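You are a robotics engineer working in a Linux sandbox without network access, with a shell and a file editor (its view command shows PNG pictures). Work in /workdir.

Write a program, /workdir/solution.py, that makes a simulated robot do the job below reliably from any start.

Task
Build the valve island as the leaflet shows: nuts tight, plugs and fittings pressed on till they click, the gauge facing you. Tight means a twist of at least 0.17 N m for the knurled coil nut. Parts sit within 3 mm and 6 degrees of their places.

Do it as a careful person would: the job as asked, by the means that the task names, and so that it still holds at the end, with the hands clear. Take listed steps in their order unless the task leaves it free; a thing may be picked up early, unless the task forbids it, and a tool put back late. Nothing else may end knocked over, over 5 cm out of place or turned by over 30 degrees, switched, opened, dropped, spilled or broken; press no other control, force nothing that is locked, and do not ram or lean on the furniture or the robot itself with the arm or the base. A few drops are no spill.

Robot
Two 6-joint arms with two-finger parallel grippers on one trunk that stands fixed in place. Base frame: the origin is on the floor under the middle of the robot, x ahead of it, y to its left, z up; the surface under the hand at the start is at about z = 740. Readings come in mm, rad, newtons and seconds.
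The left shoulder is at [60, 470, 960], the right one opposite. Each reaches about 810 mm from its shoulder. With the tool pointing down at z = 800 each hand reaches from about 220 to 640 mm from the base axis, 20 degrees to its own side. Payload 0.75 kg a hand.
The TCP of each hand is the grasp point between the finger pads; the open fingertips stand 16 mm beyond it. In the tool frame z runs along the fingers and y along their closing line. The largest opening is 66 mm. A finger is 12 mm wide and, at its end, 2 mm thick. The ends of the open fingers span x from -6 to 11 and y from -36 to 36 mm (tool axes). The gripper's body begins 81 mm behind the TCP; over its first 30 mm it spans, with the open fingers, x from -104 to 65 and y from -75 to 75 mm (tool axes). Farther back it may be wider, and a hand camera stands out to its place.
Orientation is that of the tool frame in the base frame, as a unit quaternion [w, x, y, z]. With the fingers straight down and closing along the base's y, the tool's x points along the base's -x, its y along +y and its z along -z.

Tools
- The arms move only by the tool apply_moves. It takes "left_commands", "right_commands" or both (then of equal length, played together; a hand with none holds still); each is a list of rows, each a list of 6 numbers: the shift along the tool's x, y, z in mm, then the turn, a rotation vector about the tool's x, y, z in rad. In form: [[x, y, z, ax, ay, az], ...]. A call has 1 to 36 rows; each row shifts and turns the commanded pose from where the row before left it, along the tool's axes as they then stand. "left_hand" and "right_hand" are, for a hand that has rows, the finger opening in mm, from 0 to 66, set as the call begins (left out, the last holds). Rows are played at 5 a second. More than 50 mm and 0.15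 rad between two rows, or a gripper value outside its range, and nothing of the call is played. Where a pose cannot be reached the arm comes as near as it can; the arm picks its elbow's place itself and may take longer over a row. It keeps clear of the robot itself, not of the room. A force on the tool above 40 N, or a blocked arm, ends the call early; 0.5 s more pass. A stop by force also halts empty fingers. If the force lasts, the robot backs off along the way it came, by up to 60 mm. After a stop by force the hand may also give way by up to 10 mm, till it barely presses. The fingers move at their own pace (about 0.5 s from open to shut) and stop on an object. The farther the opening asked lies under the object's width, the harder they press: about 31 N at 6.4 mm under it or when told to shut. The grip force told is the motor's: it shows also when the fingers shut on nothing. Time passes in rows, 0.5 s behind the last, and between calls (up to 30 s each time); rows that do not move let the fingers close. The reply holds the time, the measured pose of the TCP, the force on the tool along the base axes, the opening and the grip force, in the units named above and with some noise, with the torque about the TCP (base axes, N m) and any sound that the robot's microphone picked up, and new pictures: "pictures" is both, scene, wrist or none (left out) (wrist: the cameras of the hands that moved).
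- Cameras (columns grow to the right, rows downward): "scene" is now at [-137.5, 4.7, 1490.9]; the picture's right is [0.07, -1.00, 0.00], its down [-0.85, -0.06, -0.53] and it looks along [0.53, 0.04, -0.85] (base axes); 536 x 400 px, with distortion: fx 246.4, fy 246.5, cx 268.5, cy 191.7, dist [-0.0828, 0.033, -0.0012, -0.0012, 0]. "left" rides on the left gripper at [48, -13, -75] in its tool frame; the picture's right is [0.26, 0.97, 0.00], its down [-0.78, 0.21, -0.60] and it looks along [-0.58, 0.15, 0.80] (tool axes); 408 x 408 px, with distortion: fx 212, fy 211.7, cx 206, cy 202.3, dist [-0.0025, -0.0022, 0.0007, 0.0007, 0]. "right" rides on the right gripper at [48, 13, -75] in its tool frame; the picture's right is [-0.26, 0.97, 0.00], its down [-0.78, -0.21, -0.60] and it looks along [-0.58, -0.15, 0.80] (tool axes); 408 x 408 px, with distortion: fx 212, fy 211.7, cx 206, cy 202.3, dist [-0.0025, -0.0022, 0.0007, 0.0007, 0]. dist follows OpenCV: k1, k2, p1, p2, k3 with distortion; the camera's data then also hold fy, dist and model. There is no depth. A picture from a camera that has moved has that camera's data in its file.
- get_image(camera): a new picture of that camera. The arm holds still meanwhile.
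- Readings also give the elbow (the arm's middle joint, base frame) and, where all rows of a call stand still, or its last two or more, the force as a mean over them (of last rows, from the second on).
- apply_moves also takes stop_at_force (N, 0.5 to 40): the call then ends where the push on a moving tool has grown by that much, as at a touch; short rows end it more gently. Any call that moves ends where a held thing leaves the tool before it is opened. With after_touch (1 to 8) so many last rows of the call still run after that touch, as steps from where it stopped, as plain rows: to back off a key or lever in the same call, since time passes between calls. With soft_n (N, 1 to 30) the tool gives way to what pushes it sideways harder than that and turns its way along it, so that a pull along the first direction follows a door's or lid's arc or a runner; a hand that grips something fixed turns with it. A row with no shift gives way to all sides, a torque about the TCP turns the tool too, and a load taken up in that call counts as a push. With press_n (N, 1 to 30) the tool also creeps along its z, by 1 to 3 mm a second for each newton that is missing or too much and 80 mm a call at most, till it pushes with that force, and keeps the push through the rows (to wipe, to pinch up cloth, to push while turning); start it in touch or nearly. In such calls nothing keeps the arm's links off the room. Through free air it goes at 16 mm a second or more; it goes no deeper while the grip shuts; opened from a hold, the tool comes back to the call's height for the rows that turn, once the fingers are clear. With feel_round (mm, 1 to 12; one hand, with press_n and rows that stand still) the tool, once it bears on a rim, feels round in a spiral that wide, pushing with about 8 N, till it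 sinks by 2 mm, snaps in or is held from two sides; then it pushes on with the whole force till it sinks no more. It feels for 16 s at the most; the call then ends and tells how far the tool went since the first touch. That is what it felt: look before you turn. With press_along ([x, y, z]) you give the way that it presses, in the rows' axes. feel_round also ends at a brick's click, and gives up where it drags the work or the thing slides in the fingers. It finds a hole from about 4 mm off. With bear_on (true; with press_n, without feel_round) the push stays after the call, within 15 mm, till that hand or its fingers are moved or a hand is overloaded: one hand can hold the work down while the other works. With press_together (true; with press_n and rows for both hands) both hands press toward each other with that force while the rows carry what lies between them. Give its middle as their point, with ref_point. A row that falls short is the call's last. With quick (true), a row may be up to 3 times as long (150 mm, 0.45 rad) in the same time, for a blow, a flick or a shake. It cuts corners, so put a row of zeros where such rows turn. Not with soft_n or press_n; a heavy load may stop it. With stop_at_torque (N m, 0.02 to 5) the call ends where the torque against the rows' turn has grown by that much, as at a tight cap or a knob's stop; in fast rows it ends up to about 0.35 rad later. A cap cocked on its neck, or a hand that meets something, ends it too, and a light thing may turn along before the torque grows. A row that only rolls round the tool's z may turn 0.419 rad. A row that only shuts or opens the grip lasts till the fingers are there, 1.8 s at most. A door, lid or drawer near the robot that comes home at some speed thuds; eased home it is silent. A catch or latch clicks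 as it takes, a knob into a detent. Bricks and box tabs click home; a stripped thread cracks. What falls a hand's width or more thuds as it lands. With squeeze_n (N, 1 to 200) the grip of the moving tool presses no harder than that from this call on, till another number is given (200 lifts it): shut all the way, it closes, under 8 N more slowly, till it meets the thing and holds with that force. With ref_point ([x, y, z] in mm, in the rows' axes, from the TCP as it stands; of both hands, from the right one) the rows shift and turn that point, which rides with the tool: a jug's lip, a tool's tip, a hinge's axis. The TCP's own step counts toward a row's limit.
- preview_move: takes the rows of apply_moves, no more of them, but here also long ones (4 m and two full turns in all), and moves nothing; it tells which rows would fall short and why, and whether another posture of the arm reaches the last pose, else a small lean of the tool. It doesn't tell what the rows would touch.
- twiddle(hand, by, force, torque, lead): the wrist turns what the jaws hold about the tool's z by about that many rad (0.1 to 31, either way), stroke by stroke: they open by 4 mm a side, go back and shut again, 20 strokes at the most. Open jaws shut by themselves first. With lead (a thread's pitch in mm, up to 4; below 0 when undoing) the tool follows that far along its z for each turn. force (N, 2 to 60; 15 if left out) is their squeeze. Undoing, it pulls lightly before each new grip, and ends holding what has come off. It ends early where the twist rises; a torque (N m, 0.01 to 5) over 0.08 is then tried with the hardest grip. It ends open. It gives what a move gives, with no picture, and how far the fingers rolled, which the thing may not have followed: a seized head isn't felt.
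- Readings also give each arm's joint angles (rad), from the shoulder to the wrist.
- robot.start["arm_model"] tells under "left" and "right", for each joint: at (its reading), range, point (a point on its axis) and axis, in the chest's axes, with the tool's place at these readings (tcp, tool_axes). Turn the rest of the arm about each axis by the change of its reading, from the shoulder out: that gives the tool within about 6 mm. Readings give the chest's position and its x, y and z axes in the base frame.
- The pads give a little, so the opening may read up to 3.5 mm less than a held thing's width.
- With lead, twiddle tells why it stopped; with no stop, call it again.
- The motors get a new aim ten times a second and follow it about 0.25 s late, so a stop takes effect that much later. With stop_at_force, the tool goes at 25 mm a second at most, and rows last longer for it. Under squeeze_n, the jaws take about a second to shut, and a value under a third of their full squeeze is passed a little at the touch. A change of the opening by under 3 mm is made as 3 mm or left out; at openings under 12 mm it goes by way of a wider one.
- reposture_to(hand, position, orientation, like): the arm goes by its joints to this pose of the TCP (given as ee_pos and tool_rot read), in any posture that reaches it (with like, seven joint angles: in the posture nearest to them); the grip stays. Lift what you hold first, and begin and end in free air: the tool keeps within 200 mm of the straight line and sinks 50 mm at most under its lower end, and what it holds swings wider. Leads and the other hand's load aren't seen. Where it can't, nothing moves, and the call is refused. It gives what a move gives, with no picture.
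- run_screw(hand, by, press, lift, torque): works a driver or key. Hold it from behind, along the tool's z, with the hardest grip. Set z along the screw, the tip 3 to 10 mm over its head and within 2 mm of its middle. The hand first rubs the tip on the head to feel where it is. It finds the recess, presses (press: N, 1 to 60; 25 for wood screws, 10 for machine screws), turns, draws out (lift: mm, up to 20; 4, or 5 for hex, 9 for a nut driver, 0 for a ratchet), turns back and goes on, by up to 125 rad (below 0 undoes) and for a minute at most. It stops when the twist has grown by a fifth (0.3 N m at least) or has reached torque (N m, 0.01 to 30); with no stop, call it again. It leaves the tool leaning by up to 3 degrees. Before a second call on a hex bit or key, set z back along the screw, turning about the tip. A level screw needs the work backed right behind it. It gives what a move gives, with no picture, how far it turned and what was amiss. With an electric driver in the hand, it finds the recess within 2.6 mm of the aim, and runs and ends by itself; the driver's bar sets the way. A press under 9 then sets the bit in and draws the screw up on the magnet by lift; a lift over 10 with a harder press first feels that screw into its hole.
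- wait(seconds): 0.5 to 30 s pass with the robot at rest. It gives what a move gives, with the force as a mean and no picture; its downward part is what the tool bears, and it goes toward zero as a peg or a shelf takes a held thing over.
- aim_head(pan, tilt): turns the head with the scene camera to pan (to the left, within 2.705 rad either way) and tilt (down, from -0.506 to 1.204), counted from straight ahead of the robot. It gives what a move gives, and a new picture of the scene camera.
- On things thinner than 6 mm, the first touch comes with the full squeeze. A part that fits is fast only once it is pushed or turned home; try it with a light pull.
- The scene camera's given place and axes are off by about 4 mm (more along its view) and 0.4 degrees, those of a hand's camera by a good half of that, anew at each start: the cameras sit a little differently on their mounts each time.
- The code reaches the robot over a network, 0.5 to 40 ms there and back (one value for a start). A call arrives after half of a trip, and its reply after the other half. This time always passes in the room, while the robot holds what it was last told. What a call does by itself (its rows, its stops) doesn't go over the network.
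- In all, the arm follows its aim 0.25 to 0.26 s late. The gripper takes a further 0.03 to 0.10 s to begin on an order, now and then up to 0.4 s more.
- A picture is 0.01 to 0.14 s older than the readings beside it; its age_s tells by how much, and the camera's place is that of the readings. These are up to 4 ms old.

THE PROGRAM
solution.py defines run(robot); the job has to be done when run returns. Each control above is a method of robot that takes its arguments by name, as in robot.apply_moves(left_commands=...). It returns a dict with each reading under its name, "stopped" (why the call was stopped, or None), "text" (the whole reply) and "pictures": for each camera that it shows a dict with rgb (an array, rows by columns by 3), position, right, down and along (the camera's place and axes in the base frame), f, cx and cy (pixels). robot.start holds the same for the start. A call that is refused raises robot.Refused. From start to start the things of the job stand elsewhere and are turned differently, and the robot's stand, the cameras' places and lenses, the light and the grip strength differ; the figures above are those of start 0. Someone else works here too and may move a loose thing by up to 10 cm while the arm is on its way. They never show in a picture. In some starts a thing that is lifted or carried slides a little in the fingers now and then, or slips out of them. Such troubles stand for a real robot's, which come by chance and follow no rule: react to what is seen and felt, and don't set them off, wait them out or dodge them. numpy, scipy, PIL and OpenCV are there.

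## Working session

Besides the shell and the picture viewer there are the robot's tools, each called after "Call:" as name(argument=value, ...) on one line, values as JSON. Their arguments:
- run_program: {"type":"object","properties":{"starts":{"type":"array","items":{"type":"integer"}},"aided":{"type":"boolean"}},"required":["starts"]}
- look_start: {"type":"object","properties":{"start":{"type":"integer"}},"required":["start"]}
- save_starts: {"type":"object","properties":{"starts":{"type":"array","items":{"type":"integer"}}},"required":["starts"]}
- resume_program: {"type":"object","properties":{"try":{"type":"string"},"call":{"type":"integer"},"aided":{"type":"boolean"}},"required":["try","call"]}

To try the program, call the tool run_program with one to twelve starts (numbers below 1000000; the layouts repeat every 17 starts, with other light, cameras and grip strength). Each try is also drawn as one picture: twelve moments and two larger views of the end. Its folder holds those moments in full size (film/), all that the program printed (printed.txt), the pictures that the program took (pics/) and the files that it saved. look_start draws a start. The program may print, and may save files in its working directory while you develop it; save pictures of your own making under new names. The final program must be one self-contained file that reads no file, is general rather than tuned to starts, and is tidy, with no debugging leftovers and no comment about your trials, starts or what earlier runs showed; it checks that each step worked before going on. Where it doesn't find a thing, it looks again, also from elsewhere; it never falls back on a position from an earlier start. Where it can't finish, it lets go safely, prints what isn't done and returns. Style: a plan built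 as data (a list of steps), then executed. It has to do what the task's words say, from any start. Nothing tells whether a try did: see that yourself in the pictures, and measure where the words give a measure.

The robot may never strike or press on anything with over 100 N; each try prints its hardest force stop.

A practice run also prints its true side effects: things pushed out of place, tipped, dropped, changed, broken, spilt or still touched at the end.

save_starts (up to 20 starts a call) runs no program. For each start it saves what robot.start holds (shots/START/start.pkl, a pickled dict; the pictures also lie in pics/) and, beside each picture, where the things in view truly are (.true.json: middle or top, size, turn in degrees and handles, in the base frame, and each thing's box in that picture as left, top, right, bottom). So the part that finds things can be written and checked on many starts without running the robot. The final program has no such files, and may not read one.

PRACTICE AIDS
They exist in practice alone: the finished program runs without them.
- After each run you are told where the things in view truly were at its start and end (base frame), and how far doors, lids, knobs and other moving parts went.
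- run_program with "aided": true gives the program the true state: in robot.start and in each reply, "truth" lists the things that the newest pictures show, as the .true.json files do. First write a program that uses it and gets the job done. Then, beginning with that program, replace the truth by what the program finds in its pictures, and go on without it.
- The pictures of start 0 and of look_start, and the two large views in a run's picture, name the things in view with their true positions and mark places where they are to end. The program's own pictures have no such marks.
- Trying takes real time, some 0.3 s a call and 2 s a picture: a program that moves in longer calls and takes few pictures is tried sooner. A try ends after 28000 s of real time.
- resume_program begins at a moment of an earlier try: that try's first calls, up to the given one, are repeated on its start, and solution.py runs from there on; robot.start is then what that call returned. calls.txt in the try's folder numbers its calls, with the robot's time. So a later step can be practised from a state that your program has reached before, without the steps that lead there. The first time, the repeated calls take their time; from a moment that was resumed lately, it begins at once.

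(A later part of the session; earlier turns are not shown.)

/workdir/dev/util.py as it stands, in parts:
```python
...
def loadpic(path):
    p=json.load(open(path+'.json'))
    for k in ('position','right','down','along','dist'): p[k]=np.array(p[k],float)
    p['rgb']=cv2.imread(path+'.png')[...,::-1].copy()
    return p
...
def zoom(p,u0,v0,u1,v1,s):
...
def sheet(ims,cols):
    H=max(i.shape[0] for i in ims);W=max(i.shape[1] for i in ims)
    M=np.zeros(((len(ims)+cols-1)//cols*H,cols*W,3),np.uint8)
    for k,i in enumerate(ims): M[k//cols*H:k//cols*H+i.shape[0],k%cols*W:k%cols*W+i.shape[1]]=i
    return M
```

View /workdir/tmp/a.png

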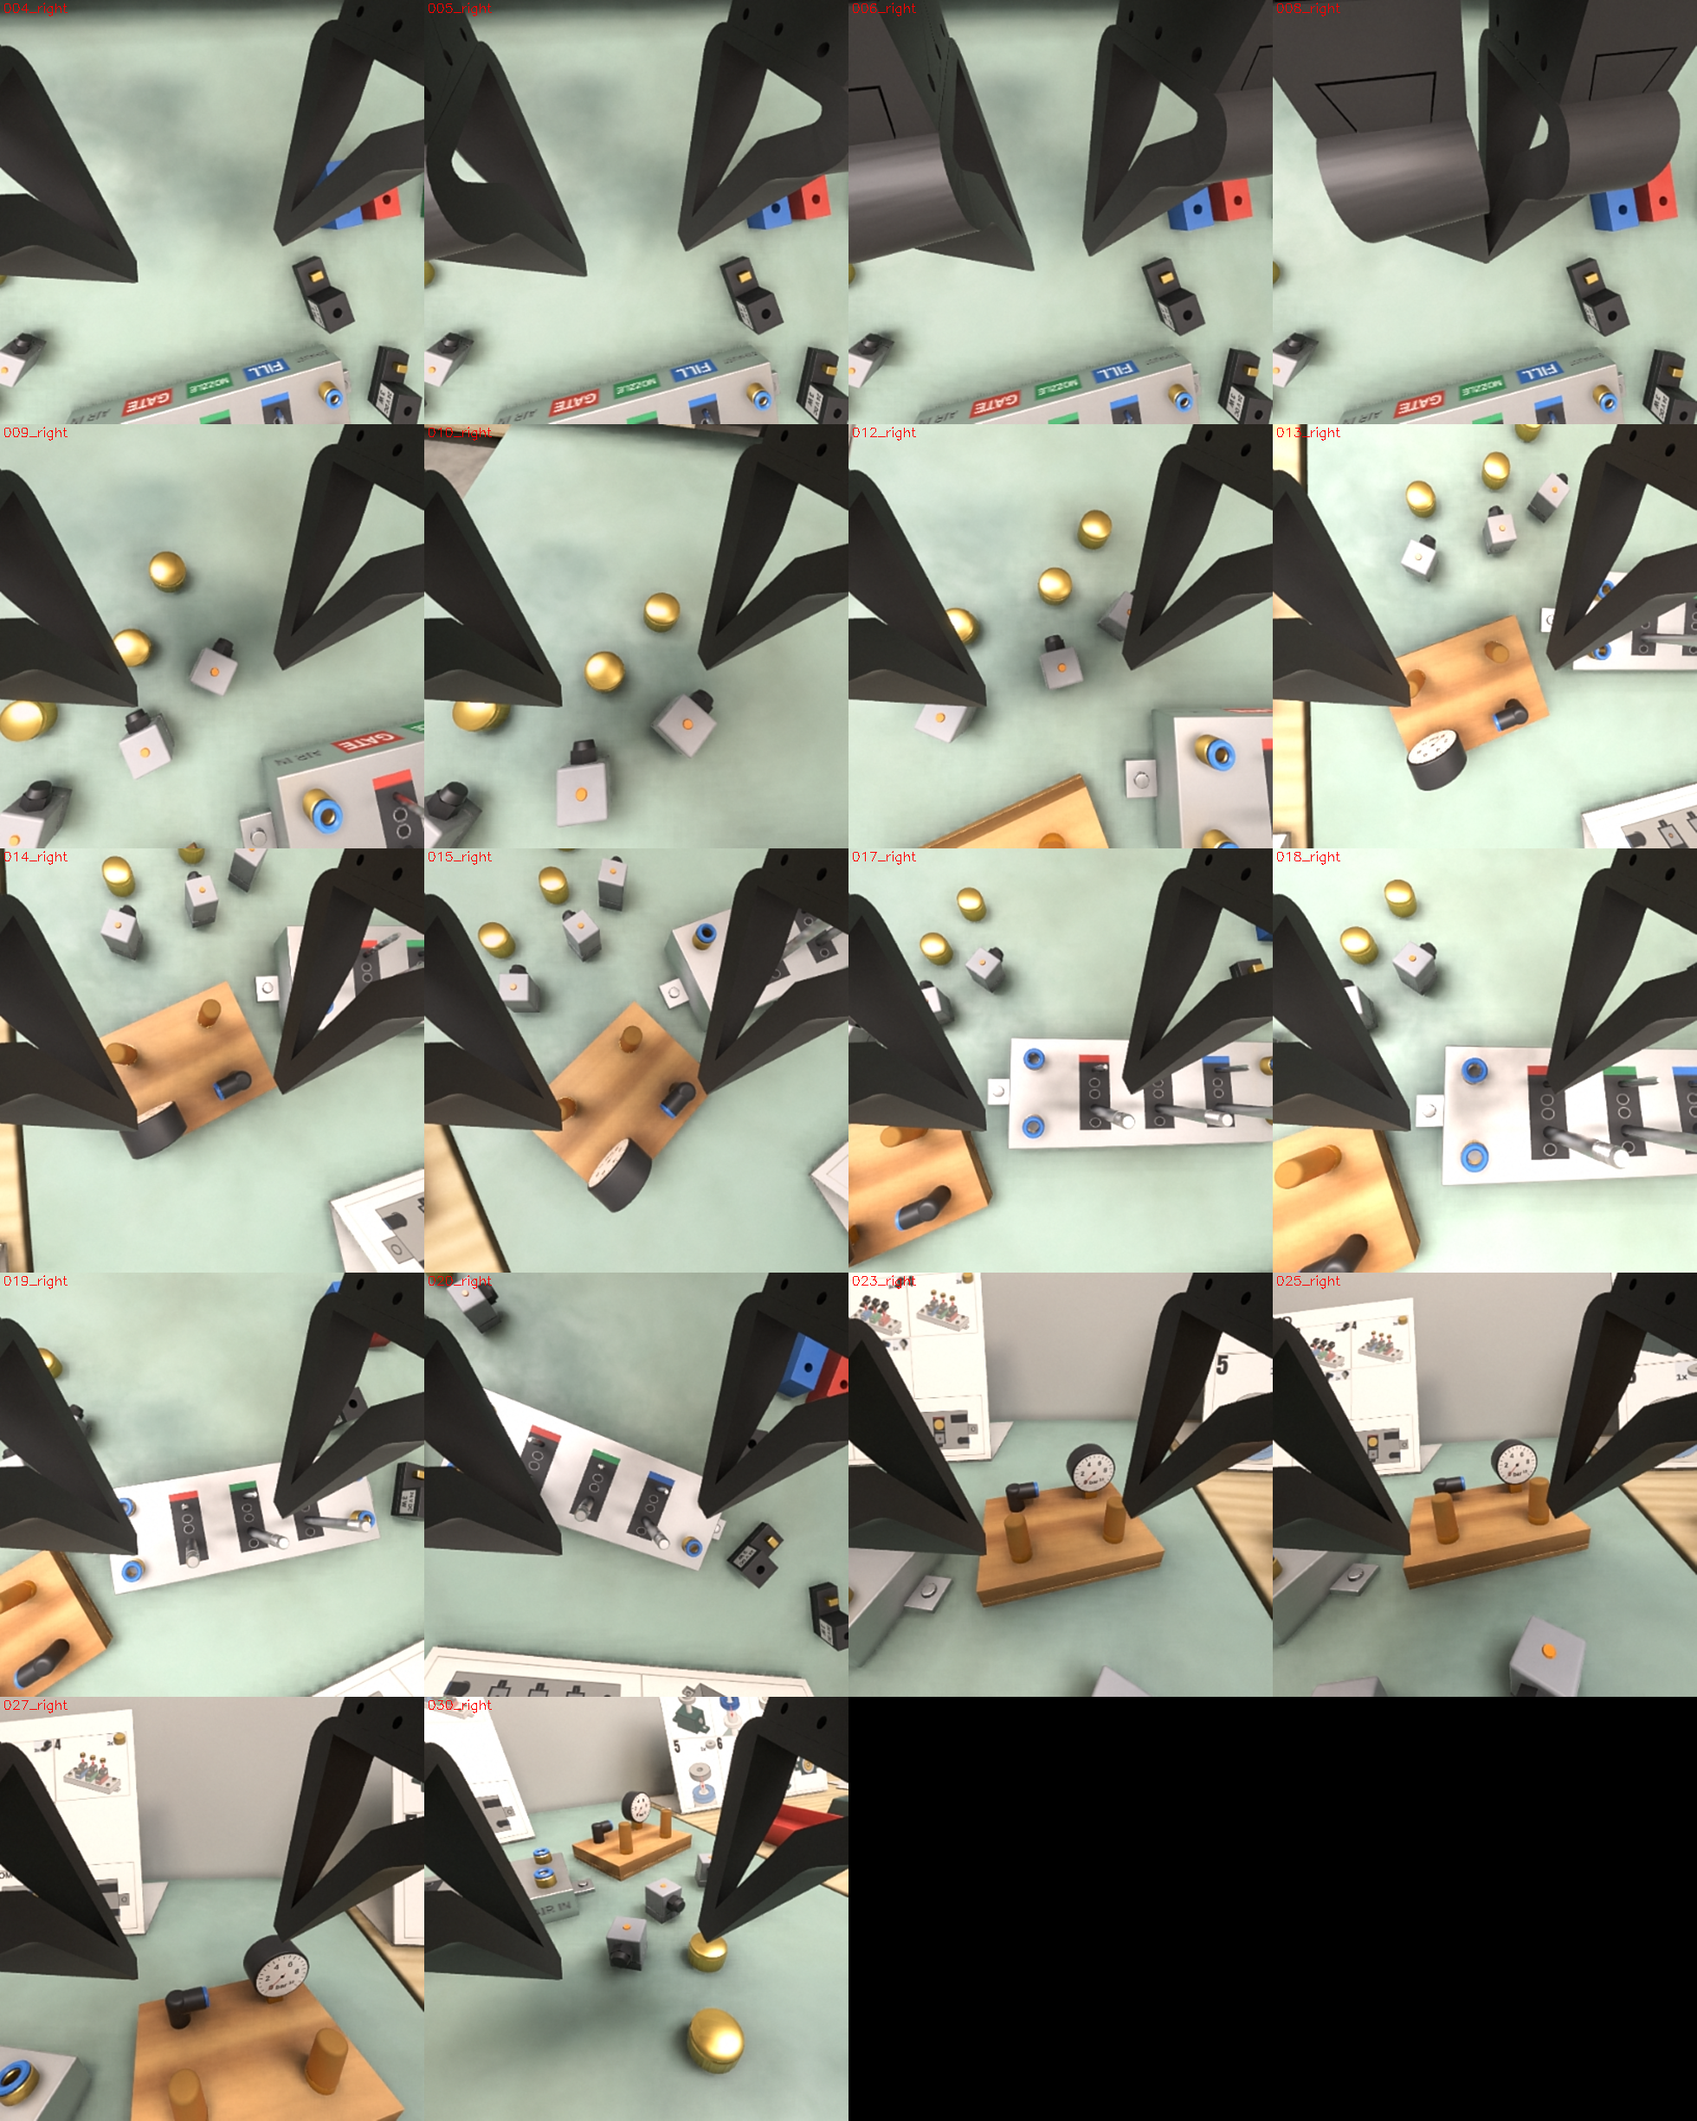

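View /workdir/tmp/b.png

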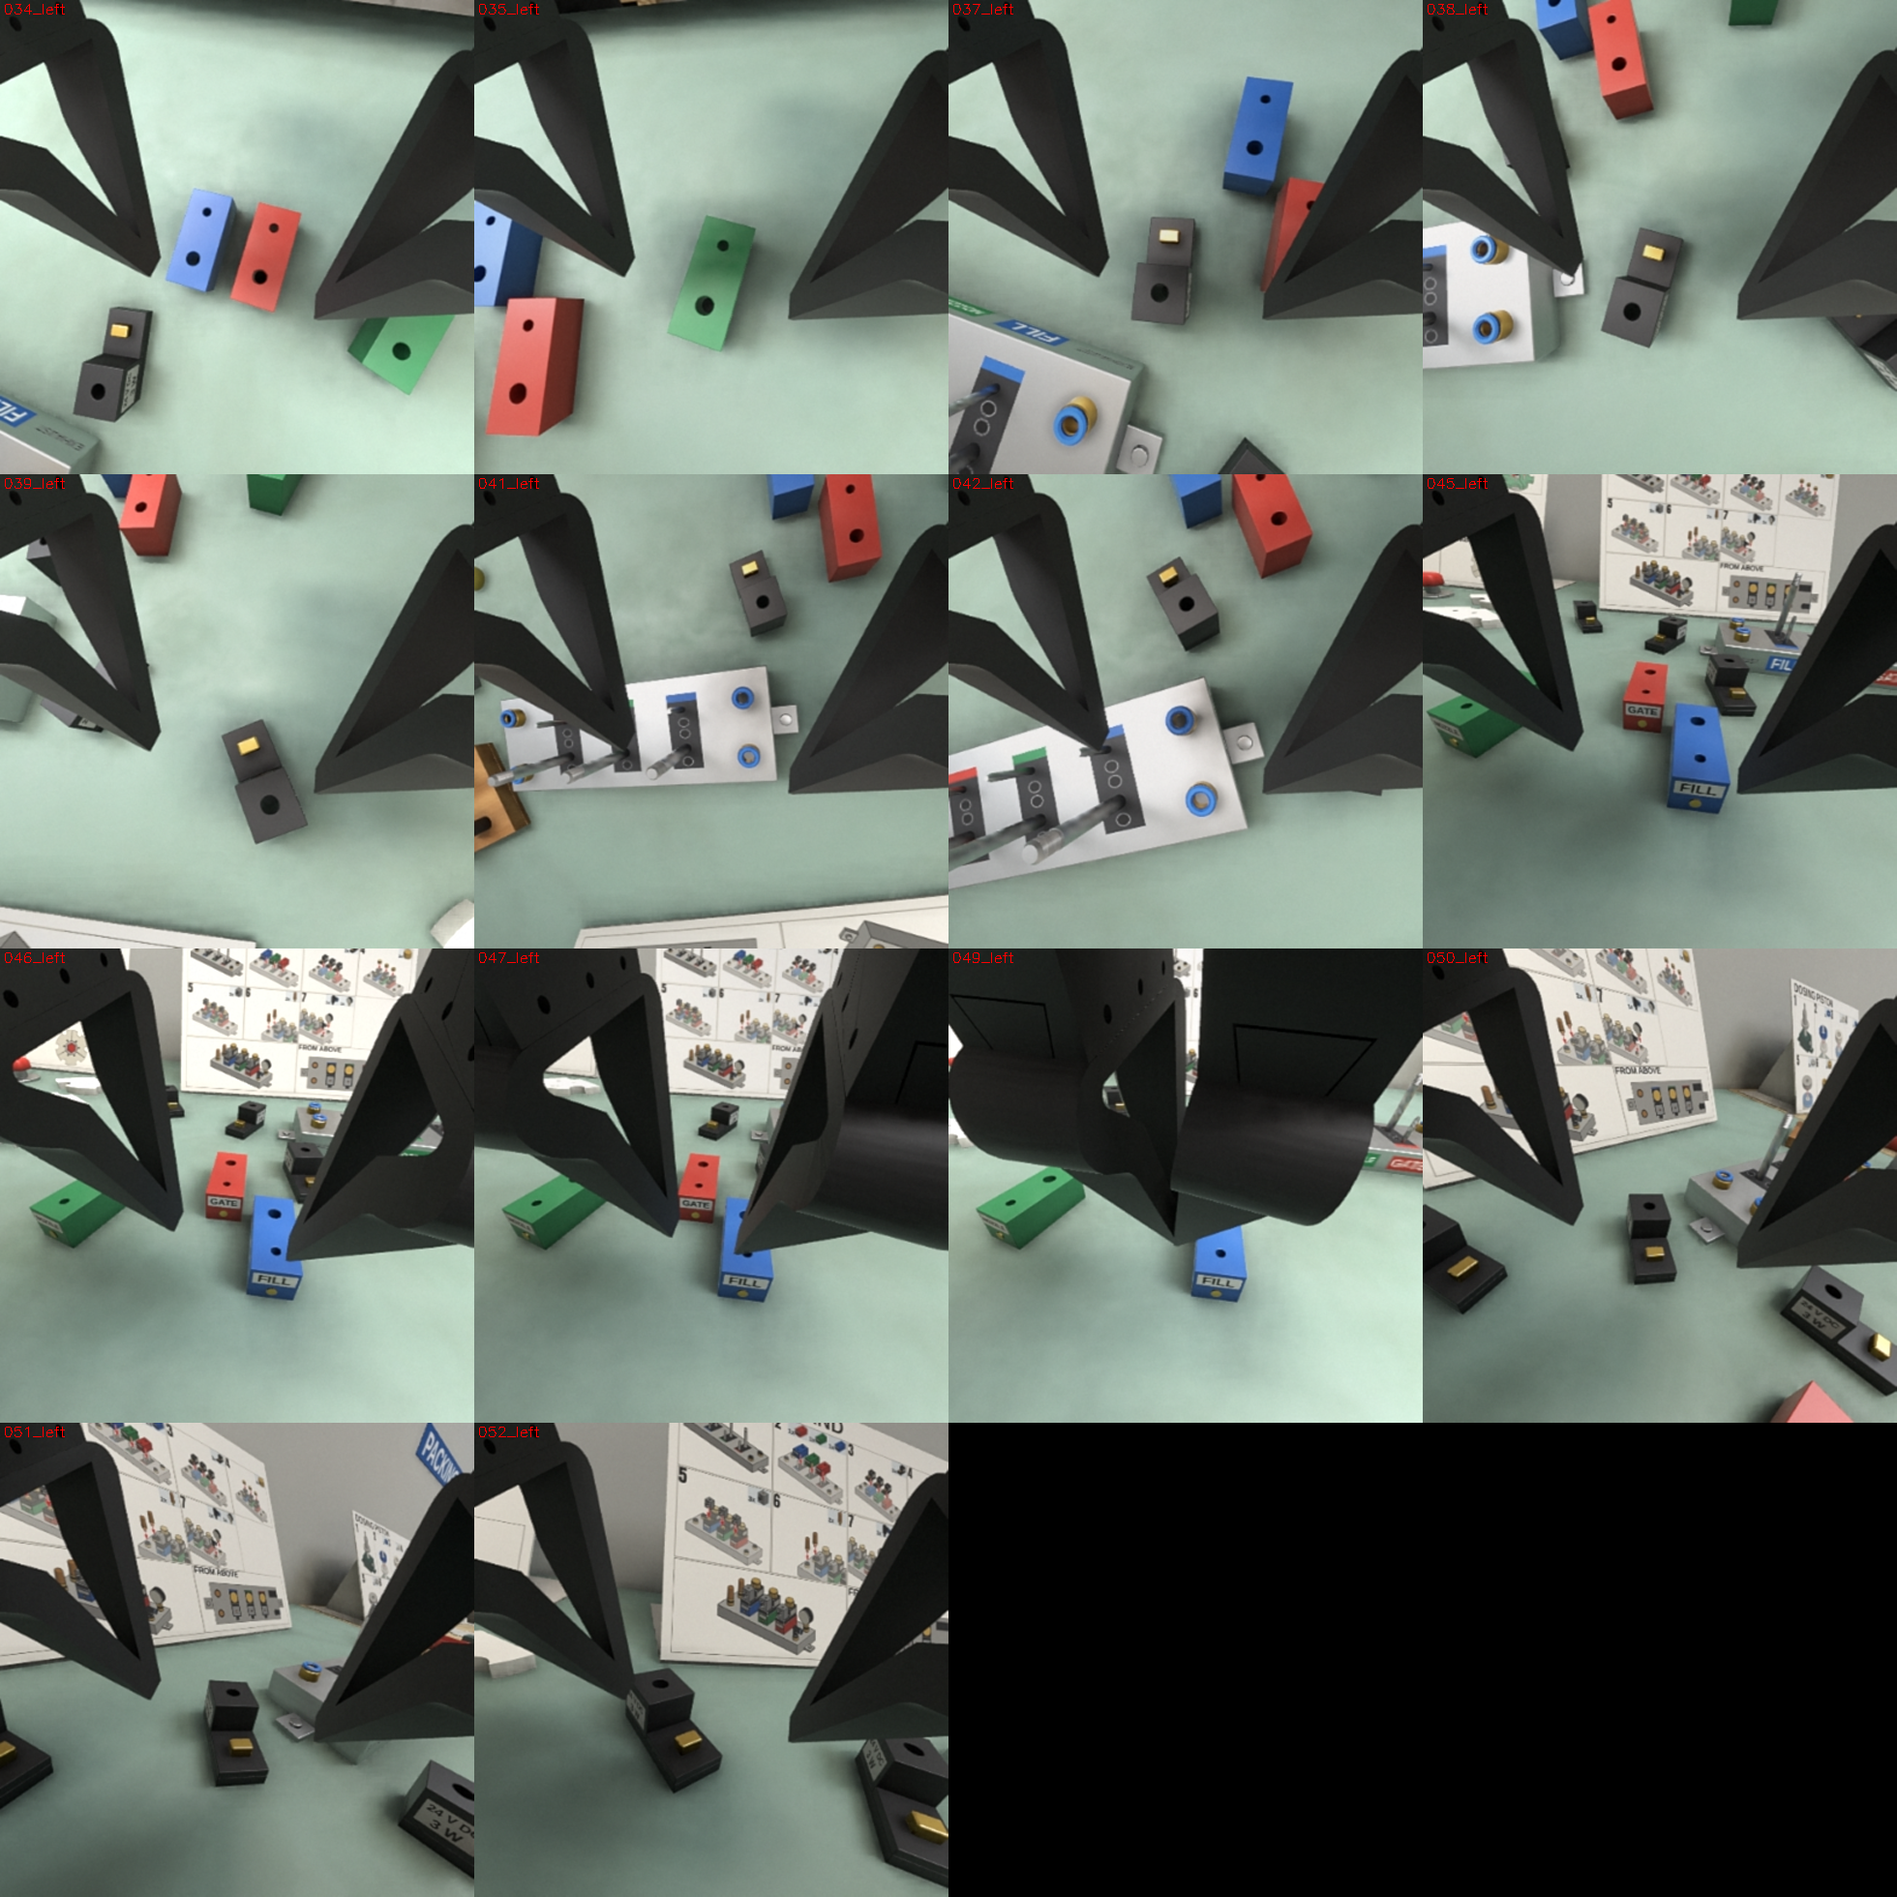

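```bash
cd /workdir; mkdir -p src; cat > src/a_geom.py <<'EOF'
import cv2
import numpy as np
from scipy.spatial import ConvexHull
from scipy.spatial.transform import Rotation

# ---------------------------------------------------------------- frames

X, Y, Z = np.eye(3)


def unit(v):
    return v / np.maximum(np.linalg.norm(v, axis=-1, keepdims=True), 1e-12)


def rot(vector):
    """Rotation matrix of a rotation vector in radians."""
    return Rotation.from_rotvec(vector).as_matrix()


def rotvec(matrix):
    return Rotation.from_matrix(matrix).as_rotvec()


def frame(position=(0, 0, 0), rotation=None):
    T = np.eye(4)
    T[:3, 3] = position
    if rotation is not None:
        T[:3, :3] = rotation
    return T


def shift(x=0.0, y=0.0, z=0.0):
    return frame((x, y, z))


def turn(axis, degrees):
    return frame(rotation=rot(axis * np.radians(degrees)))


def inv(T):
    return frame(-T[:3, :3].T @ T[:3, 3], T[:3, :3].T)


def apply(T, points):
    return np.asarray(points, float) @ T[:3, :3].T + T[:3, 3]


def twist(T):
    """Shift (mm) and rotation vector (rad) of a frame, as six numbers."""
    return np.r_[T[:3, 3], rotvec(T[:3, :3])]


def untwist(six):
    return frame(six[:3], rot(six[3:]))


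def heading(T):
    """Direction of a frame's x axis seen from above, in degrees."""
    return np.degrees(np.arctan2(T[1, 0], T[0, 0]))


def slant(T):
    """Angle of a frame's z axis from the vertical, in degrees."""
    return np.degrees(np.arccos(np.clip(T[2, 2], -1, 1)))


def wrap(degrees):
    return (degrees + 180) % 360 - 180


# ---------------------------------------------------------------- shapes

class Solid:
    """A convex piece: bounding planes, and points along its sharp edges."""

    def __init__(self, corners, colour, points, tangents, barrel=None):
        planes = ConvexHull(corners).equations
        planes = planes[np.unique(planes.round(4) + 0.0, axis=0, return_index=True)[1]]
        self.normals, self.offsets = planes[:, :3], -planes[:, 3]
        self.centre = (corners.min(0) + corners.max(0)) / 2
        self.radius = np.linalg.norm(corners - self.centre, axis=1).max()
        self.corners, self.colour = corners, np.array(colour, float)
        self.points, self.tangents, self.barrel = points, tangents, barrel

    def outline(self, eye):
        """Edge points and their tangents, with a barrel's contour as seen from the eye."""
        if self.barrel is None:
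            return self.points, self.tangents
        start, end, r0, r1 = self.barrel
        axis = unit(end - start)
        toward = eye - start - axis * ((eye - start) @ axis)
        distance = np.linalg.norm(toward)
        level = r0 + (r1 - r0) * ((eye - start) @ axis) / np.linalg.norm(end - start)
        cos = np.clip(level / max(distance, 1e-6), -1, 1)
        toward = unit(toward)
        sides = [cos * toward + s * np.sqrt(1 - cos * cos) * np.cross(axis, toward) for s in (1, -1)]
        points, tangents = along_lines([(start + r0 * n, end + r1 * n) for n in sides])
        return np.vstack([self.points, points]), np.vstack([self.tangents, tangents])


def along_lines(lines, spacing=1.5):
    points, tangents = [np.zeros((0, 3))], [np.zeros((0, 3))]
    for a, b in lines:
        count = int(np.linalg.norm(b - a) / spacing + 0.37)
        points.append(a + np.outer((np.arange(count) + 0.5) / max(count, 1), b - a))
        tangents.append(np.tile(unit(b - a), (count, 1)))
    return np.vstack(points), np.vstack(tangents)


def box(x0, x1, y0, y1, z0, z1, colour, spacing=1.5):
    corners = np.array([(x, y, z) for x in (x0, x1) for y in (y0, y1) for z in (z0, z1)], float)
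    thin = [bit for bit, size in ((4, x1 - x0), (2, y1 - y0), (1, z1 - z0)) if abs(size) < 0.5]
    lines = [(corners[i], corners[i | bit]) for bit in (1, 2, 4) for i in range(8)
             if not i & bit and all(i & t for t in thin)]
    return Solid(corners, colour, *along_lines(lines, spacing))


def rod(start, end, radius, colour, end_radius=None, rims=(0, 1)):
    start, end = np.array(start, float), np.array(end, float)
    radii = (radius, radius if end_radius is None else end_radius)
    axis = unit(end - start)
    u = unit(np.cross(axis, X if abs(axis[0]) < 0.9 else Y))

    def ring(count):
        angles = np.arange(count) * 2 * np.pi / count
        return np.outer(np.cos(angles), u) + np.outer(np.sin(angles), np.cross(axis, u))

    corners = np.vstack([start + radii[0] * ring(20), end + radii[1] * ring(20)])
    spokes = ring(int(np.clip(radius * 4.2 + 0.37, 12, 60)))
    if np.linalg.norm(end - start) < 0.5:
        rims = (1,)
    points = np.vstack([np.zeros((0, 3))] + [(start, end)[i] + radii[i] * spokes for i in rims])
    return Solid(corners, colour, points, np.tile(np.cross(axis, spokes), (len(rims), 1)), (start, end) + radii)


def post(x, y, z0, z1, radius, colour, **more):
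    return rod((x, y, z0), (x, y, z1), radius, colour, **more)


def lump(corners, colour, lines=()):
    corners = np.array(corners, float)
    return Solid(corners, colour, *along_lines([(corners[i], corners[j]) for i, j in lines]))


def cast(bodies, eye, rays):
    """First hit of unit rays on (shape, pose) bodies: distance, colour and surface normal."""
    depth = np.full(len(rays), np.inf)
    colour, normal = np.full((len(rays), 3), np.nan), np.zeros((len(rays), 3))
    for shape, pose in bodies:
        origin, directions = apply(inv(pose), eye), rays @ pose[:3, :3]
        for solid in shape:
            offset = solid.centre - origin
            ahead = directions @ offset
            near = np.flatnonzero((offset @ offset - ahead ** 2 < solid.radius ** 2) & (ahead > -solid.radius))
            if not len(near):
                continue
            slope = directions[near] @ solid.normals.T
            slope[np.abs(slope) < 1e-9] = 1e-9
            reach = (solid.offsets - solid.normals @ origin) / slope
            entering = np.where(slope < 0, reach, -np.inf)
            enter, leave = entering.max(1), np.where(slope > 0, reach, np.inf).min(1)
            hit = (enter < leave) & (enter > 0) & (enter < depth[near])
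            depth[near[hit]], colour[near[hit]] = enter[hit], solid.colour
            normal[near[hit]] = solid.normals[entering[hit].argmax(1)] @ pose[:3, :3].T
    return depth, colour, normal


def clearance(points, bodies):
    """The least distance (a lower bound; negative inside) from points to (shape, pose) bodies."""
    least = 100.0
    for shape, pose in bodies:
        local = apply(inv(pose), points)
        for solid in shape:
            near = local[((local - solid.centre) ** 2).sum(1) < (solid.radius + max(least, 0)) ** 2]
            if len(near):
                least = min(least, (near @ solid.normals.T - solid.offsets).max(1).min())
    return least
EOF
cat > src/c_view.py <<'EOF'


# ---------------------------------------------------------------- fitting models to pictures

MAT = (160, 190, 165)


class View:
    """A picture together with the pose of its camera."""

    def __init__(self, picture, pose=None):
        self.rgb = picture["rgb"].astype(np.float32)
        self.soft = cv2.GaussianBlur(self.rgb, (0, 0), 0.7)
        self.focal = np.array([picture["f"], picture.get("fy", picture["f"])])
        self.centre = np.array([picture["cx"], picture["cy"]])
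        self.dist = np.array(picture.get("dist", np.zeros(5)), float)
        self.pose = self.told_pose(picture) if pose is None else pose

    @staticmethod
    def told_pose(picture):
        axes = np.array([picture["right"], picture["down"], picture["along"]]).T
        return frame(picture["position"], rot(rotvec(axes)))

    def project(self, points):
        local = apply(inv(self.pose), points)
        depth = np.maximum(local[..., 2], 1e-3)
        x, y = np.clip(local[..., 0] / depth, -2, 2), np.clip(local[..., 1] / depth, -2, 2)
        k1, k2, p1, p2, k3 = self.dist
        r2 = x * x + y * y
        gain = 1 + r2 * (k1 + r2 * (k2 + r2 * k3))
        bent = np.stack([x * gain + 2 * p1 * x * y + p2 * (r2 + 2 * x * x),
                         y * gain + p1 * (r2 + 2 * y * y) + 2 * p2 * x * y], -1)
        return bent * self.focal + self.centre

    def rays(self, pixels):
        plain = (np.reshape(pixels, (-1, 1, 2)) - self.centre) / self.focal
        plain = cv2.undistortPoints(plain, np.eye(3), self.dist).reshape(-1, 2)
        return unit(np.c_[plain, np.ones(len(plain))]) @ self.pose[:3, :3].T

    def inside(self, pixels, margin=4):
        height, width = self.rgb.shape[:2]
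        return np.all((pixels > margin) & (pixels < (width - 1 - margin, height - 1 - margin)), axis=-1)

    def sample(self, pixels, image=None):
        pixels = pixels.astype(np.float32)
        return cv2.remap(self.soft if image is None else image, pixels[..., 0], pixels[..., 1],
                         cv2.INTER_LINEAR, borderMode=cv2.BORDER_REPLICATE)

    def across(self, points, tangents):
        """Pixels of edge points, and the unit normals of the edges in the picture."""
        pixels = self.project(points)
        along = unit(self.project(points + 0.1 * tangents) - pixels)
        return pixels, along[..., ::-1] * (1, -1)


def visible_edges(view, shape, pose, others=()):
    """The shape's edge points that show cleanly: points and tangents in its own frame, the step
    of colour expected across each (zero where only shading makes it), and their indices."""
    eye = view.pose[:3, 3]
    outlines = [solid.outline(apply(inv(pose), eye)) for solid in shape]
    points, tangents = (np.vstack(part) for part in zip(*outlines))
    world = apply(pose, points)
    pixels, normals = view.across(world, tangents @ pose[:3, :3].T)
    index = np.flatnonzero(view.inside(pixels) & ((world - eye) @ view.pose[:3, 2] > 5))
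    if not len(index):
        return points[:0], tangents[:0], points[:0], index
    offsets = np.array([-2.2, -0.7, 0.7, 2.2])[:, None, None]
    rays = view.rays(pixels[index] + offsets * normals[index])
    depth, colour, facing = (a.reshape(4, len(index), -1) for a in cast([(shape, pose), *others], eye, rays))
    depth = np.minimum(depth[..., 0], 1e4)
    colour = np.where(np.isnan(colour), MAT, colour)
    facing = np.where((depth >= 1e4)[..., None], Z, facing)
    own = np.linalg.norm(world[index] - eye, axis=1)

    def differ(i, j, limit):
        return (np.abs(colour[i] - colour[j]).max(1) > 1) | ((facing[i] * facing[j]).sum(1) < limit)

    step = np.abs(depth[1] - depth[2]) > 6
    keep = (depth.min(0) > own - 4) & (np.abs(depth[1:3] - own).min(0) < 4)
    keep &= (differ(1, 2, 0.6) | step) & ~differ(0, 1, 0.6) & ~differ(2, 3, 0.6)
    shade = np.log(colour * (0.75 + 0.25 * np.clip(facing[..., 2:], 0, 1)) + 20)
    contrast = shade[2] - shade[1]
    chroma = contrast - contrast.mean(1, keepdims=True)
    sure = np.abs(contrast.mean(1)) > 0.6
    tinted = np.linalg.norm(chroma, axis=1) > 0.25
    expected = np.where(sure[:, None], unit(contrast), np.where(tinted[:, None], unit(chroma), 0))
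    index = index[keep]
    return points[index], tangents[index], expected[keep], index


def edge_response(gradient, level, expected):
    """How well a colour gradient agrees with the expected step, relative to the brightness."""
    signed = (gradient * expected).sum(-1)
    plain = np.sqrt((gradient ** 2).sum(-1))
    return np.where(np.abs(expected).sum(-1) > 0, signed, plain) / (level + 25)


def find_edges(view, pixels, normals, expected, reach):
    """Offset (px) along each normal to the best edge within reach, and that edge's strength."""
    steps = np.arange(-reach - 1.5, reach + 1.6, 0.5)
    line = pixels[:, None] + steps[:, None] * normals[:, None]
    side = (normals[:, ::-1] * (1, -1))[:, None]
    profile = sum(view.sample(line + k * side) for k in (-1, 0, 1)) / 3
    gradient = profile[:, 4:] - profile[:, :-4]
    response = edge_response(gradient, profile.mean((1, 2))[:, None], expected[:, None])
    before, here, after = response[:, :-2], response[:, 1:-1], response[:, 2:]
    steps = steps[3:-3]
    peaks = np.where((here >= before) & (here > after) & (here > 0), here, 0)
    best = (np.sqrt(peaks) * np.exp(-0.5 * (steps / (0.8 * reach)) ** 2)).argmax(1)
    rows = np.arange(len(pixels))
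    a, b, c = before[rows, best], here[rows, best], after[rows, best]
    fine = np.clip(0.5 * (a - c) / np.minimum(a - 2 * b + c, -1e-9), -0.5, 0.5)
    return steps[best] + 0.5 * fine, peaks[rows, best]


class Fit:
    def __init__(self, pose, share=0.0, count=0, spread=None):
        self.pose, self.share, self.count = pose, share, count
        self.spread = np.full(6, np.inf) if spread is None else spread


def fit(view, shape, pose, sigma, others=(), reaches=(6, 4, 3, 2, 2), pivot=None, prior=None):
    """Refine a shape's pose on the picture's edges. sigma is the doubt about the prior pose
    (mm, degrees) along the axes of pivot. The share of edge points that agree rates the result."""
    prior = pose if prior is None else prior
    pivot = prior if pivot is None else pivot
    sigma = np.r_[sigma[:3], np.radians(sigma[3:])]
    state = twist(inv(pivot) @ pose @ inv(prior) @ pivot)

    def placed(six):
        return pivot @ untwist(six) @ inv(pivot) @ prior

    for number, reach in enumerate(reaches):
        pose = placed(state)
        if number % 2 == 0:
            points, tangents, expected, _ = visible_edges(view, shape, pose, others)
        if len(points) < 8:
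            return Fit(pose)
        pixels, normals = view.across(apply(pose, points), tangents @ pose[:3, :3].T)
        offset, strength = find_edges(view, pixels, normals, expected, reach)
        nudges = np.diag([1e-2] * 3 + [1e-4] * 3)
        slopes = np.stack([((view.project(apply(placed(state + d), points)) - pixels) * normals).sum(1) / d.max()
                           for d in nudges], 1)
        trust = np.clip((strength - 0.02) / 0.15, 0, 1)
        change = np.zeros(6)
        for width in np.geomspace(reach, max(0.2 * reach, 0.5), 6):
            weight = trust / (1 + ((offset - slopes @ change) / width) ** 2) ** 2 / (0.6 + 0.2 * reach) ** 2
            information = (slopes.T * weight) @ slopes + np.diag(sigma ** -2.0)
            change = np.linalg.solve(information, (slopes.T * weight) @ offset - state / sigma ** 2)
        state = state + change
    agree = (np.abs(offset - slopes @ change) < 1.0) & (strength > 0.04)
    spread = np.sqrt(np.diag(np.linalg.inv(information)))
    return Fit(placed(state), agree.mean(), int(agree.sum()), np.r_[spread[:3], np.degrees(spread[3:])])


def sweep(view, shape, poses, moves, others=(), blur=1.5, keep=3):
    """Coarse search: every pose, shifted by every move; the best few that lie apart."""
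    image = cv2.GaussianBlur(view.rgb, (0, 0), blur)
    slopes = [cv2.Sobel(image, cv2.CV_32F, *order) * blur / 4 for order in ((1, 0), (0, 1))]
    level = cv2.GaussianBlur(view.rgb.mean(2), (0, 0), 3)
    found = []
    for pose in poses:
        points, tangents, expected, _ = visible_edges(view, shape, pose, others)
        if len(points) < 8:
            continue
        every = slice(None, None, 1 + len(points) // 250)
        world = apply(pose, points[every])
        normals = view.across(world, tangents[every] @ pose[:3, :3].T)[1]
        pixels = view.project(world + moves[:, None])
        du, dv = (view.sample(pixels, s) for s in slopes)
        brightness = view.sample(pixels, level)
        response = edge_response(du * normals[:, :1] + dv * normals[:, 1:], brightness, expected[every])
        stray = edge_response(dv * normals[:, :1] - du * normals[:, 1:], brightness, np.zeros(3))
        score = (np.tanh((response - stray) / 0.2) * view.inside(pixels)).sum(1) / (len(world) + 15)
        for i in np.argsort(-score)[:4 * keep]:
            found.append((score[i], shift(*moves[i]) @ pose))
    best = []
    for _, pose in sorted(found, key=lambda entry: -entry[0]):
        if all(np.linalg.norm(twist(inv(other) @ pose) * [1, 1, 1, 20, 20, 20]) > 5 for other in best):
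            best.append(pose)
            if len(best) == keep:
                break
    return best


def grid(x, y, step, z=0.0):
    axes = [np.arange(-(r // step), r // step + 1) * step for r in (x, y, z)]
    return np.stack(np.meshgrid(*axes), -1).reshape(-1, 3).astype(float)
EOF
cat > tmp/t.py <<'EOF'
exec(open('dev/util.py').read())
P='runs/006_start0/pics/'
ims=[zoom(loadpic(P+n),0,0,408,408,2.3) for n in ['004_right','005_right','006_right','008_right']]
cv2.imwrite('tmp/a.png',sheet(ims,2))
import pickle
L=pickle.load(open('runs/006_start0/log.pkl','rb'))
for i in (3,4,5,6,34,35,36,37): print(L[i][2]['right_gripper_width'],L[i][2]['left_gripper_width'])
exec(open('src/a_geom.py').read());exec(open('src/c_view.py').read())
np.set_printoptions(precision=4,suppress=True)
for h in ('right','left'):
    A=[]
    for n,k,r in L:
        if h in r.get('pictures',{}):
            q=r[h+'_tool_rot'];T=frame(r[h+'_ee_pos'],Rotation.from_quat([*q[1:],q[0]]).as_matrix())
            A.append(inv(T)@View.told_pose(r['pictures'][h]))
    print(np.mean(A,0),np.std(A,0))
EOF
python3 tmp/t.py
```

```text
65.9 65.9
45.0 65.9
25.1 65.9
0.0 65.9
65.9 65.9
65.9 45.0
65.9 25.1
65.9 0.0
[[ -0.2568  -0.7756  -0.5766  47.6717]
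 [  0.9665  -0.2062  -0.153   12.7299]
 [ -0.0002  -0.5966   0.8026 -75.2236]
 [  0.       0.       0.       1.    ]] [[0.0006 0.0006 0.0007 0.1274]
 [0.0001 0.0006 0.0009 0.2342]
 [0.0008 0.0008 0.0006 0.1497]
 [0.     0.     0.     0.    ]]
[[  0.2552  -0.7759  -0.577   47.6388]
 [  0.9669   0.2048   0.1523 -12.6455]
 [ -0.      -0.5967   0.8024 -74.5526]
 [  0.       0.       0.       1.    ]] [[0.0008 0.0007 0.0008 0.2845]
 [0.0002 0.0008 0.0009 0.4087]
 [0.001  0.0008 0.0006 0.2075]
 [0.     0.     0.     0.    ]]
```

View /workdir/tmp/a.png

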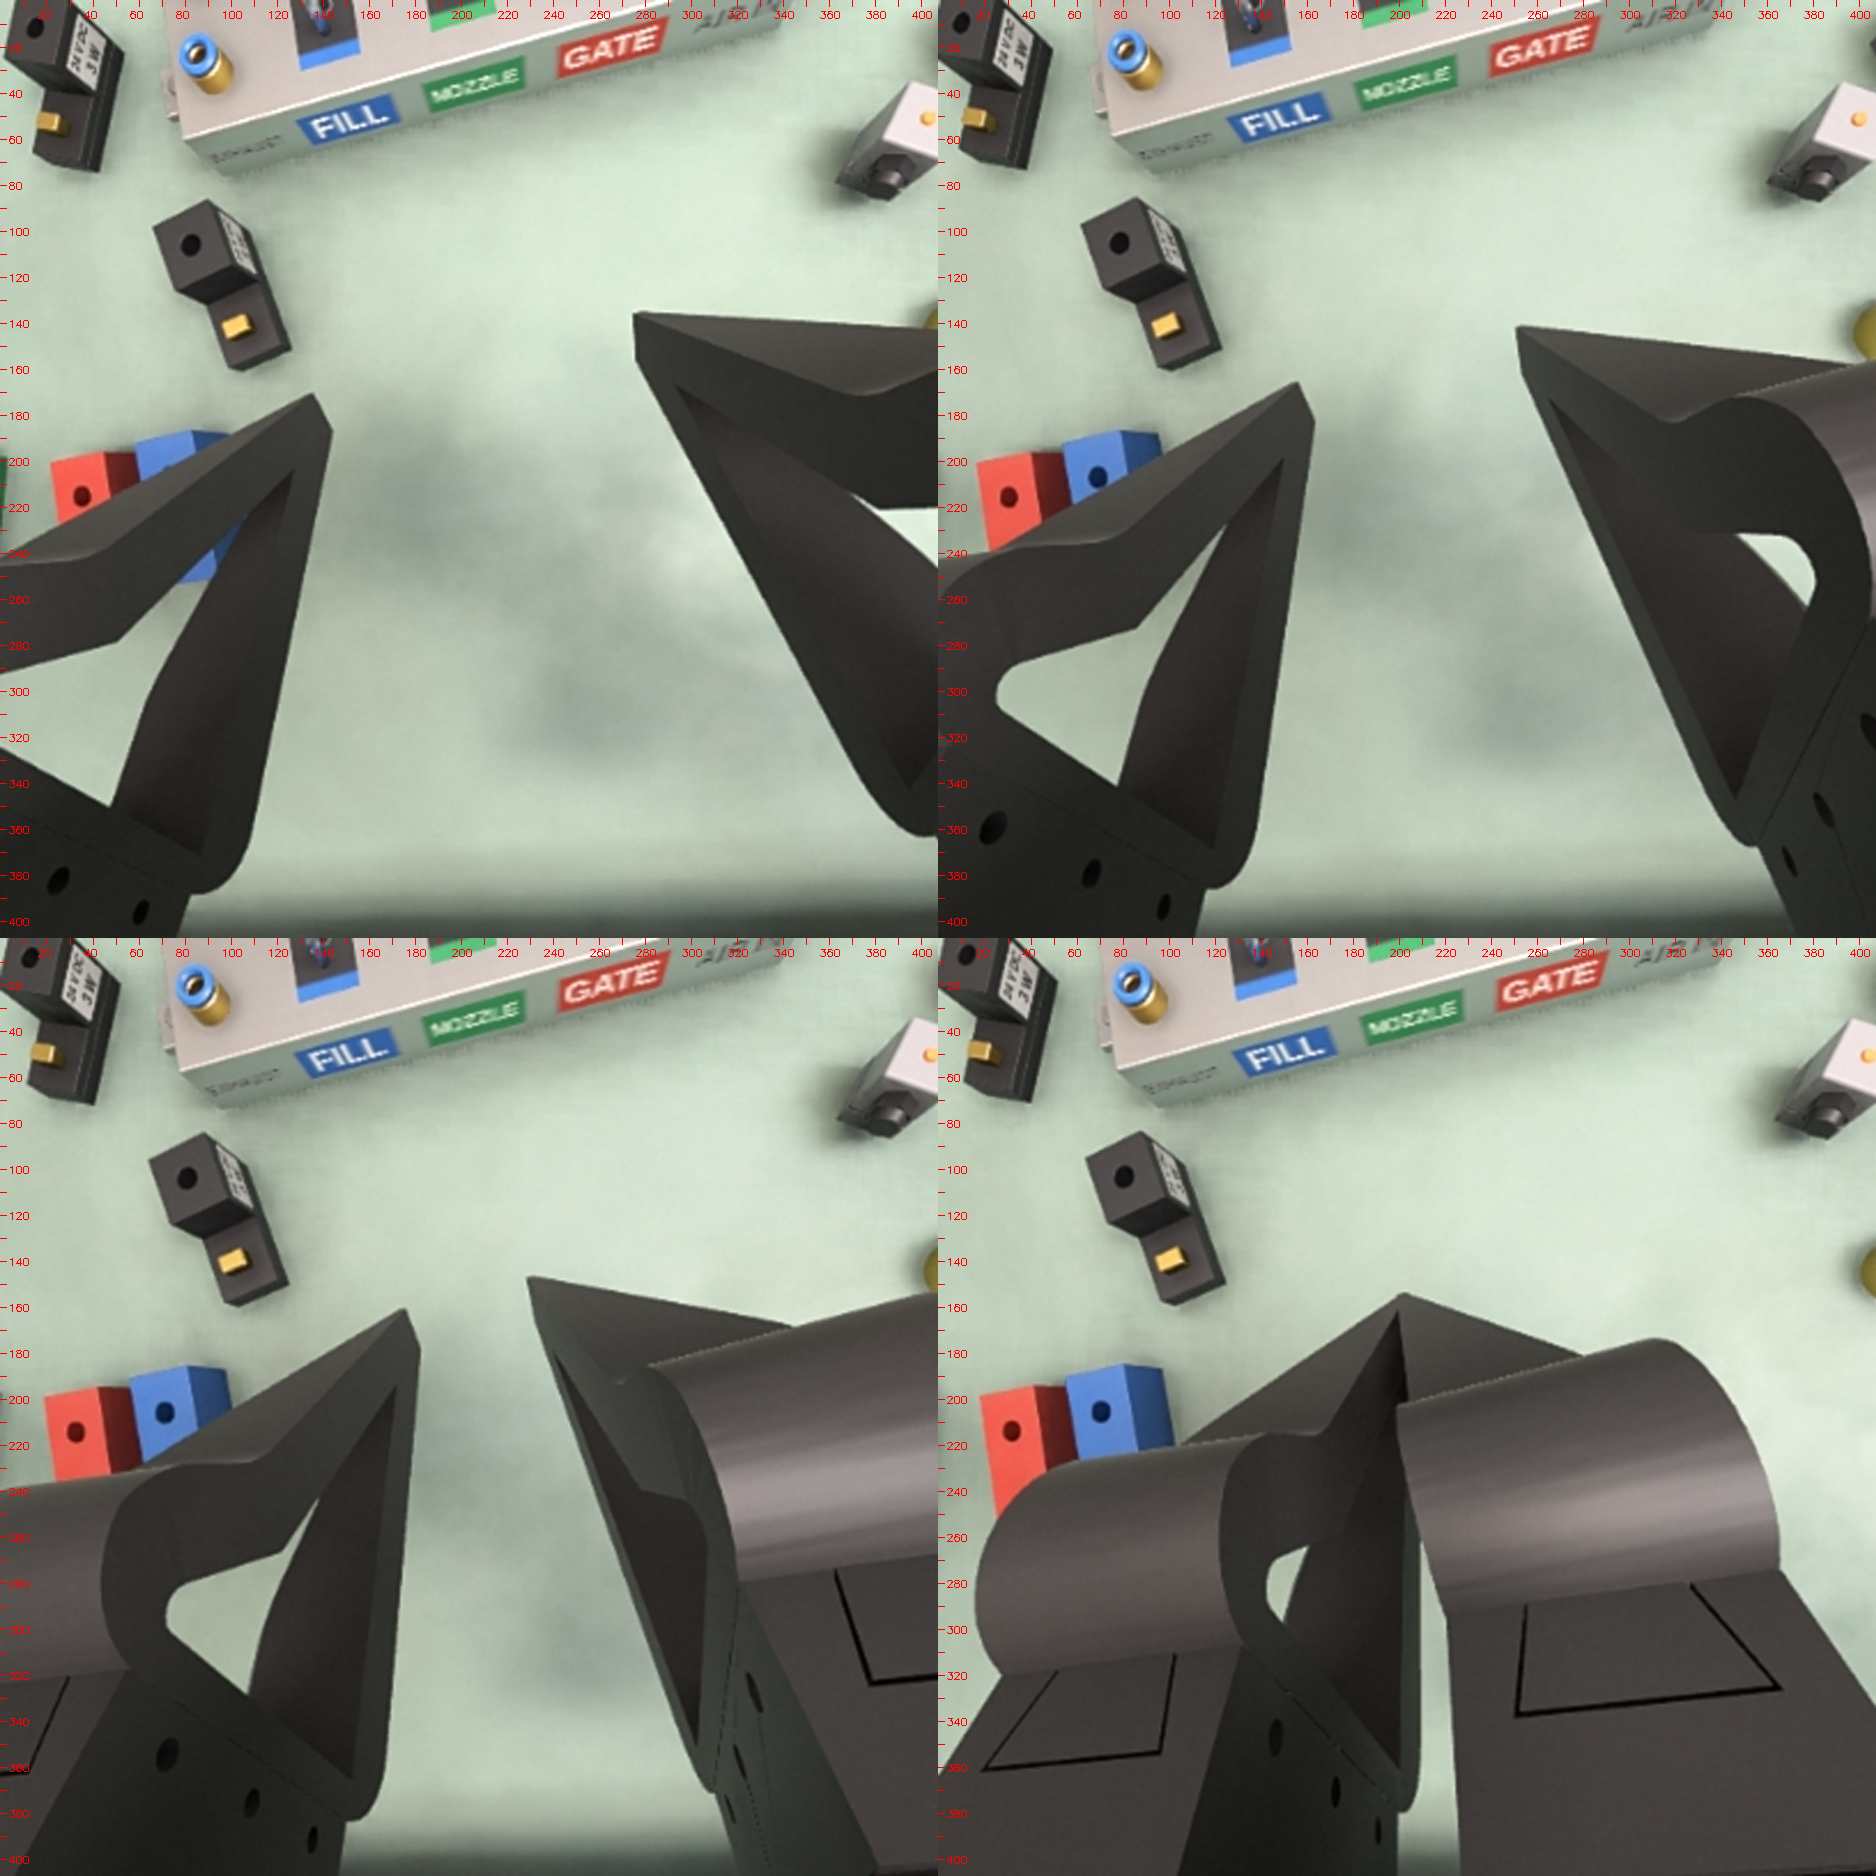

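```bash
cd /workdir; cat > tmp/t.py <<'EOF'
exec(open('dev/util.py').read())
exec(open('src/a_geom.py').read());exec(open('src/c_view.py').read())
np.set_printoptions(precision=1,suppress=True)
P='runs/006_start0/pics/'
def mount(s):
    R=np.array([[-0.2560*s,-0.7757,-0.5768],[0.9667,-0.2055*s,-0.1527*s],[0,-0.5966,0.8025]])
    return frame((47.65,12.7*s,-74.9),rot(rotvec(R)))
ims=[]
for n,w,sg,s in [('004_right',65.9,-1,1),('005_right',45,-1,1),('006_right',25.1,-1,1),('004_right',65.9,1,1),('005_right',45,1,1),('045_left',65.9,1,-1),('046_left',45,1,-1),('047_left',25.1,1,-1)]:
    v=View(loadpic(P+n),mount(s))
    zs,xs=np.meshgrid(np.arange(-80,25,.2),np.arange(45,-45,-.2))
    im=v.sample(v.project(np.stack([xs,0*xs+sg*w/2,zs],-1)),v.rgb)
    im=(255*(im/255)**.55).astype(np.uint8)[...,::-1].copy()
    for z in range(-80,25,10): cv2.line(im,((z+80)*5,0),((z+80)*5,450),(0,0,255) if z else (255,0,0))
    for x in range(-40,45,10): cv2.line(im,(0,(45-x)*5),(600,(45-x)*5),(0,0,255) if x else (255,0,0))
    ims.append(im)
cv2.imwrite('tmp/a.png',sheet(ims,3))
EOF
python3 tmp/t.py
```

```text
(no output)
```

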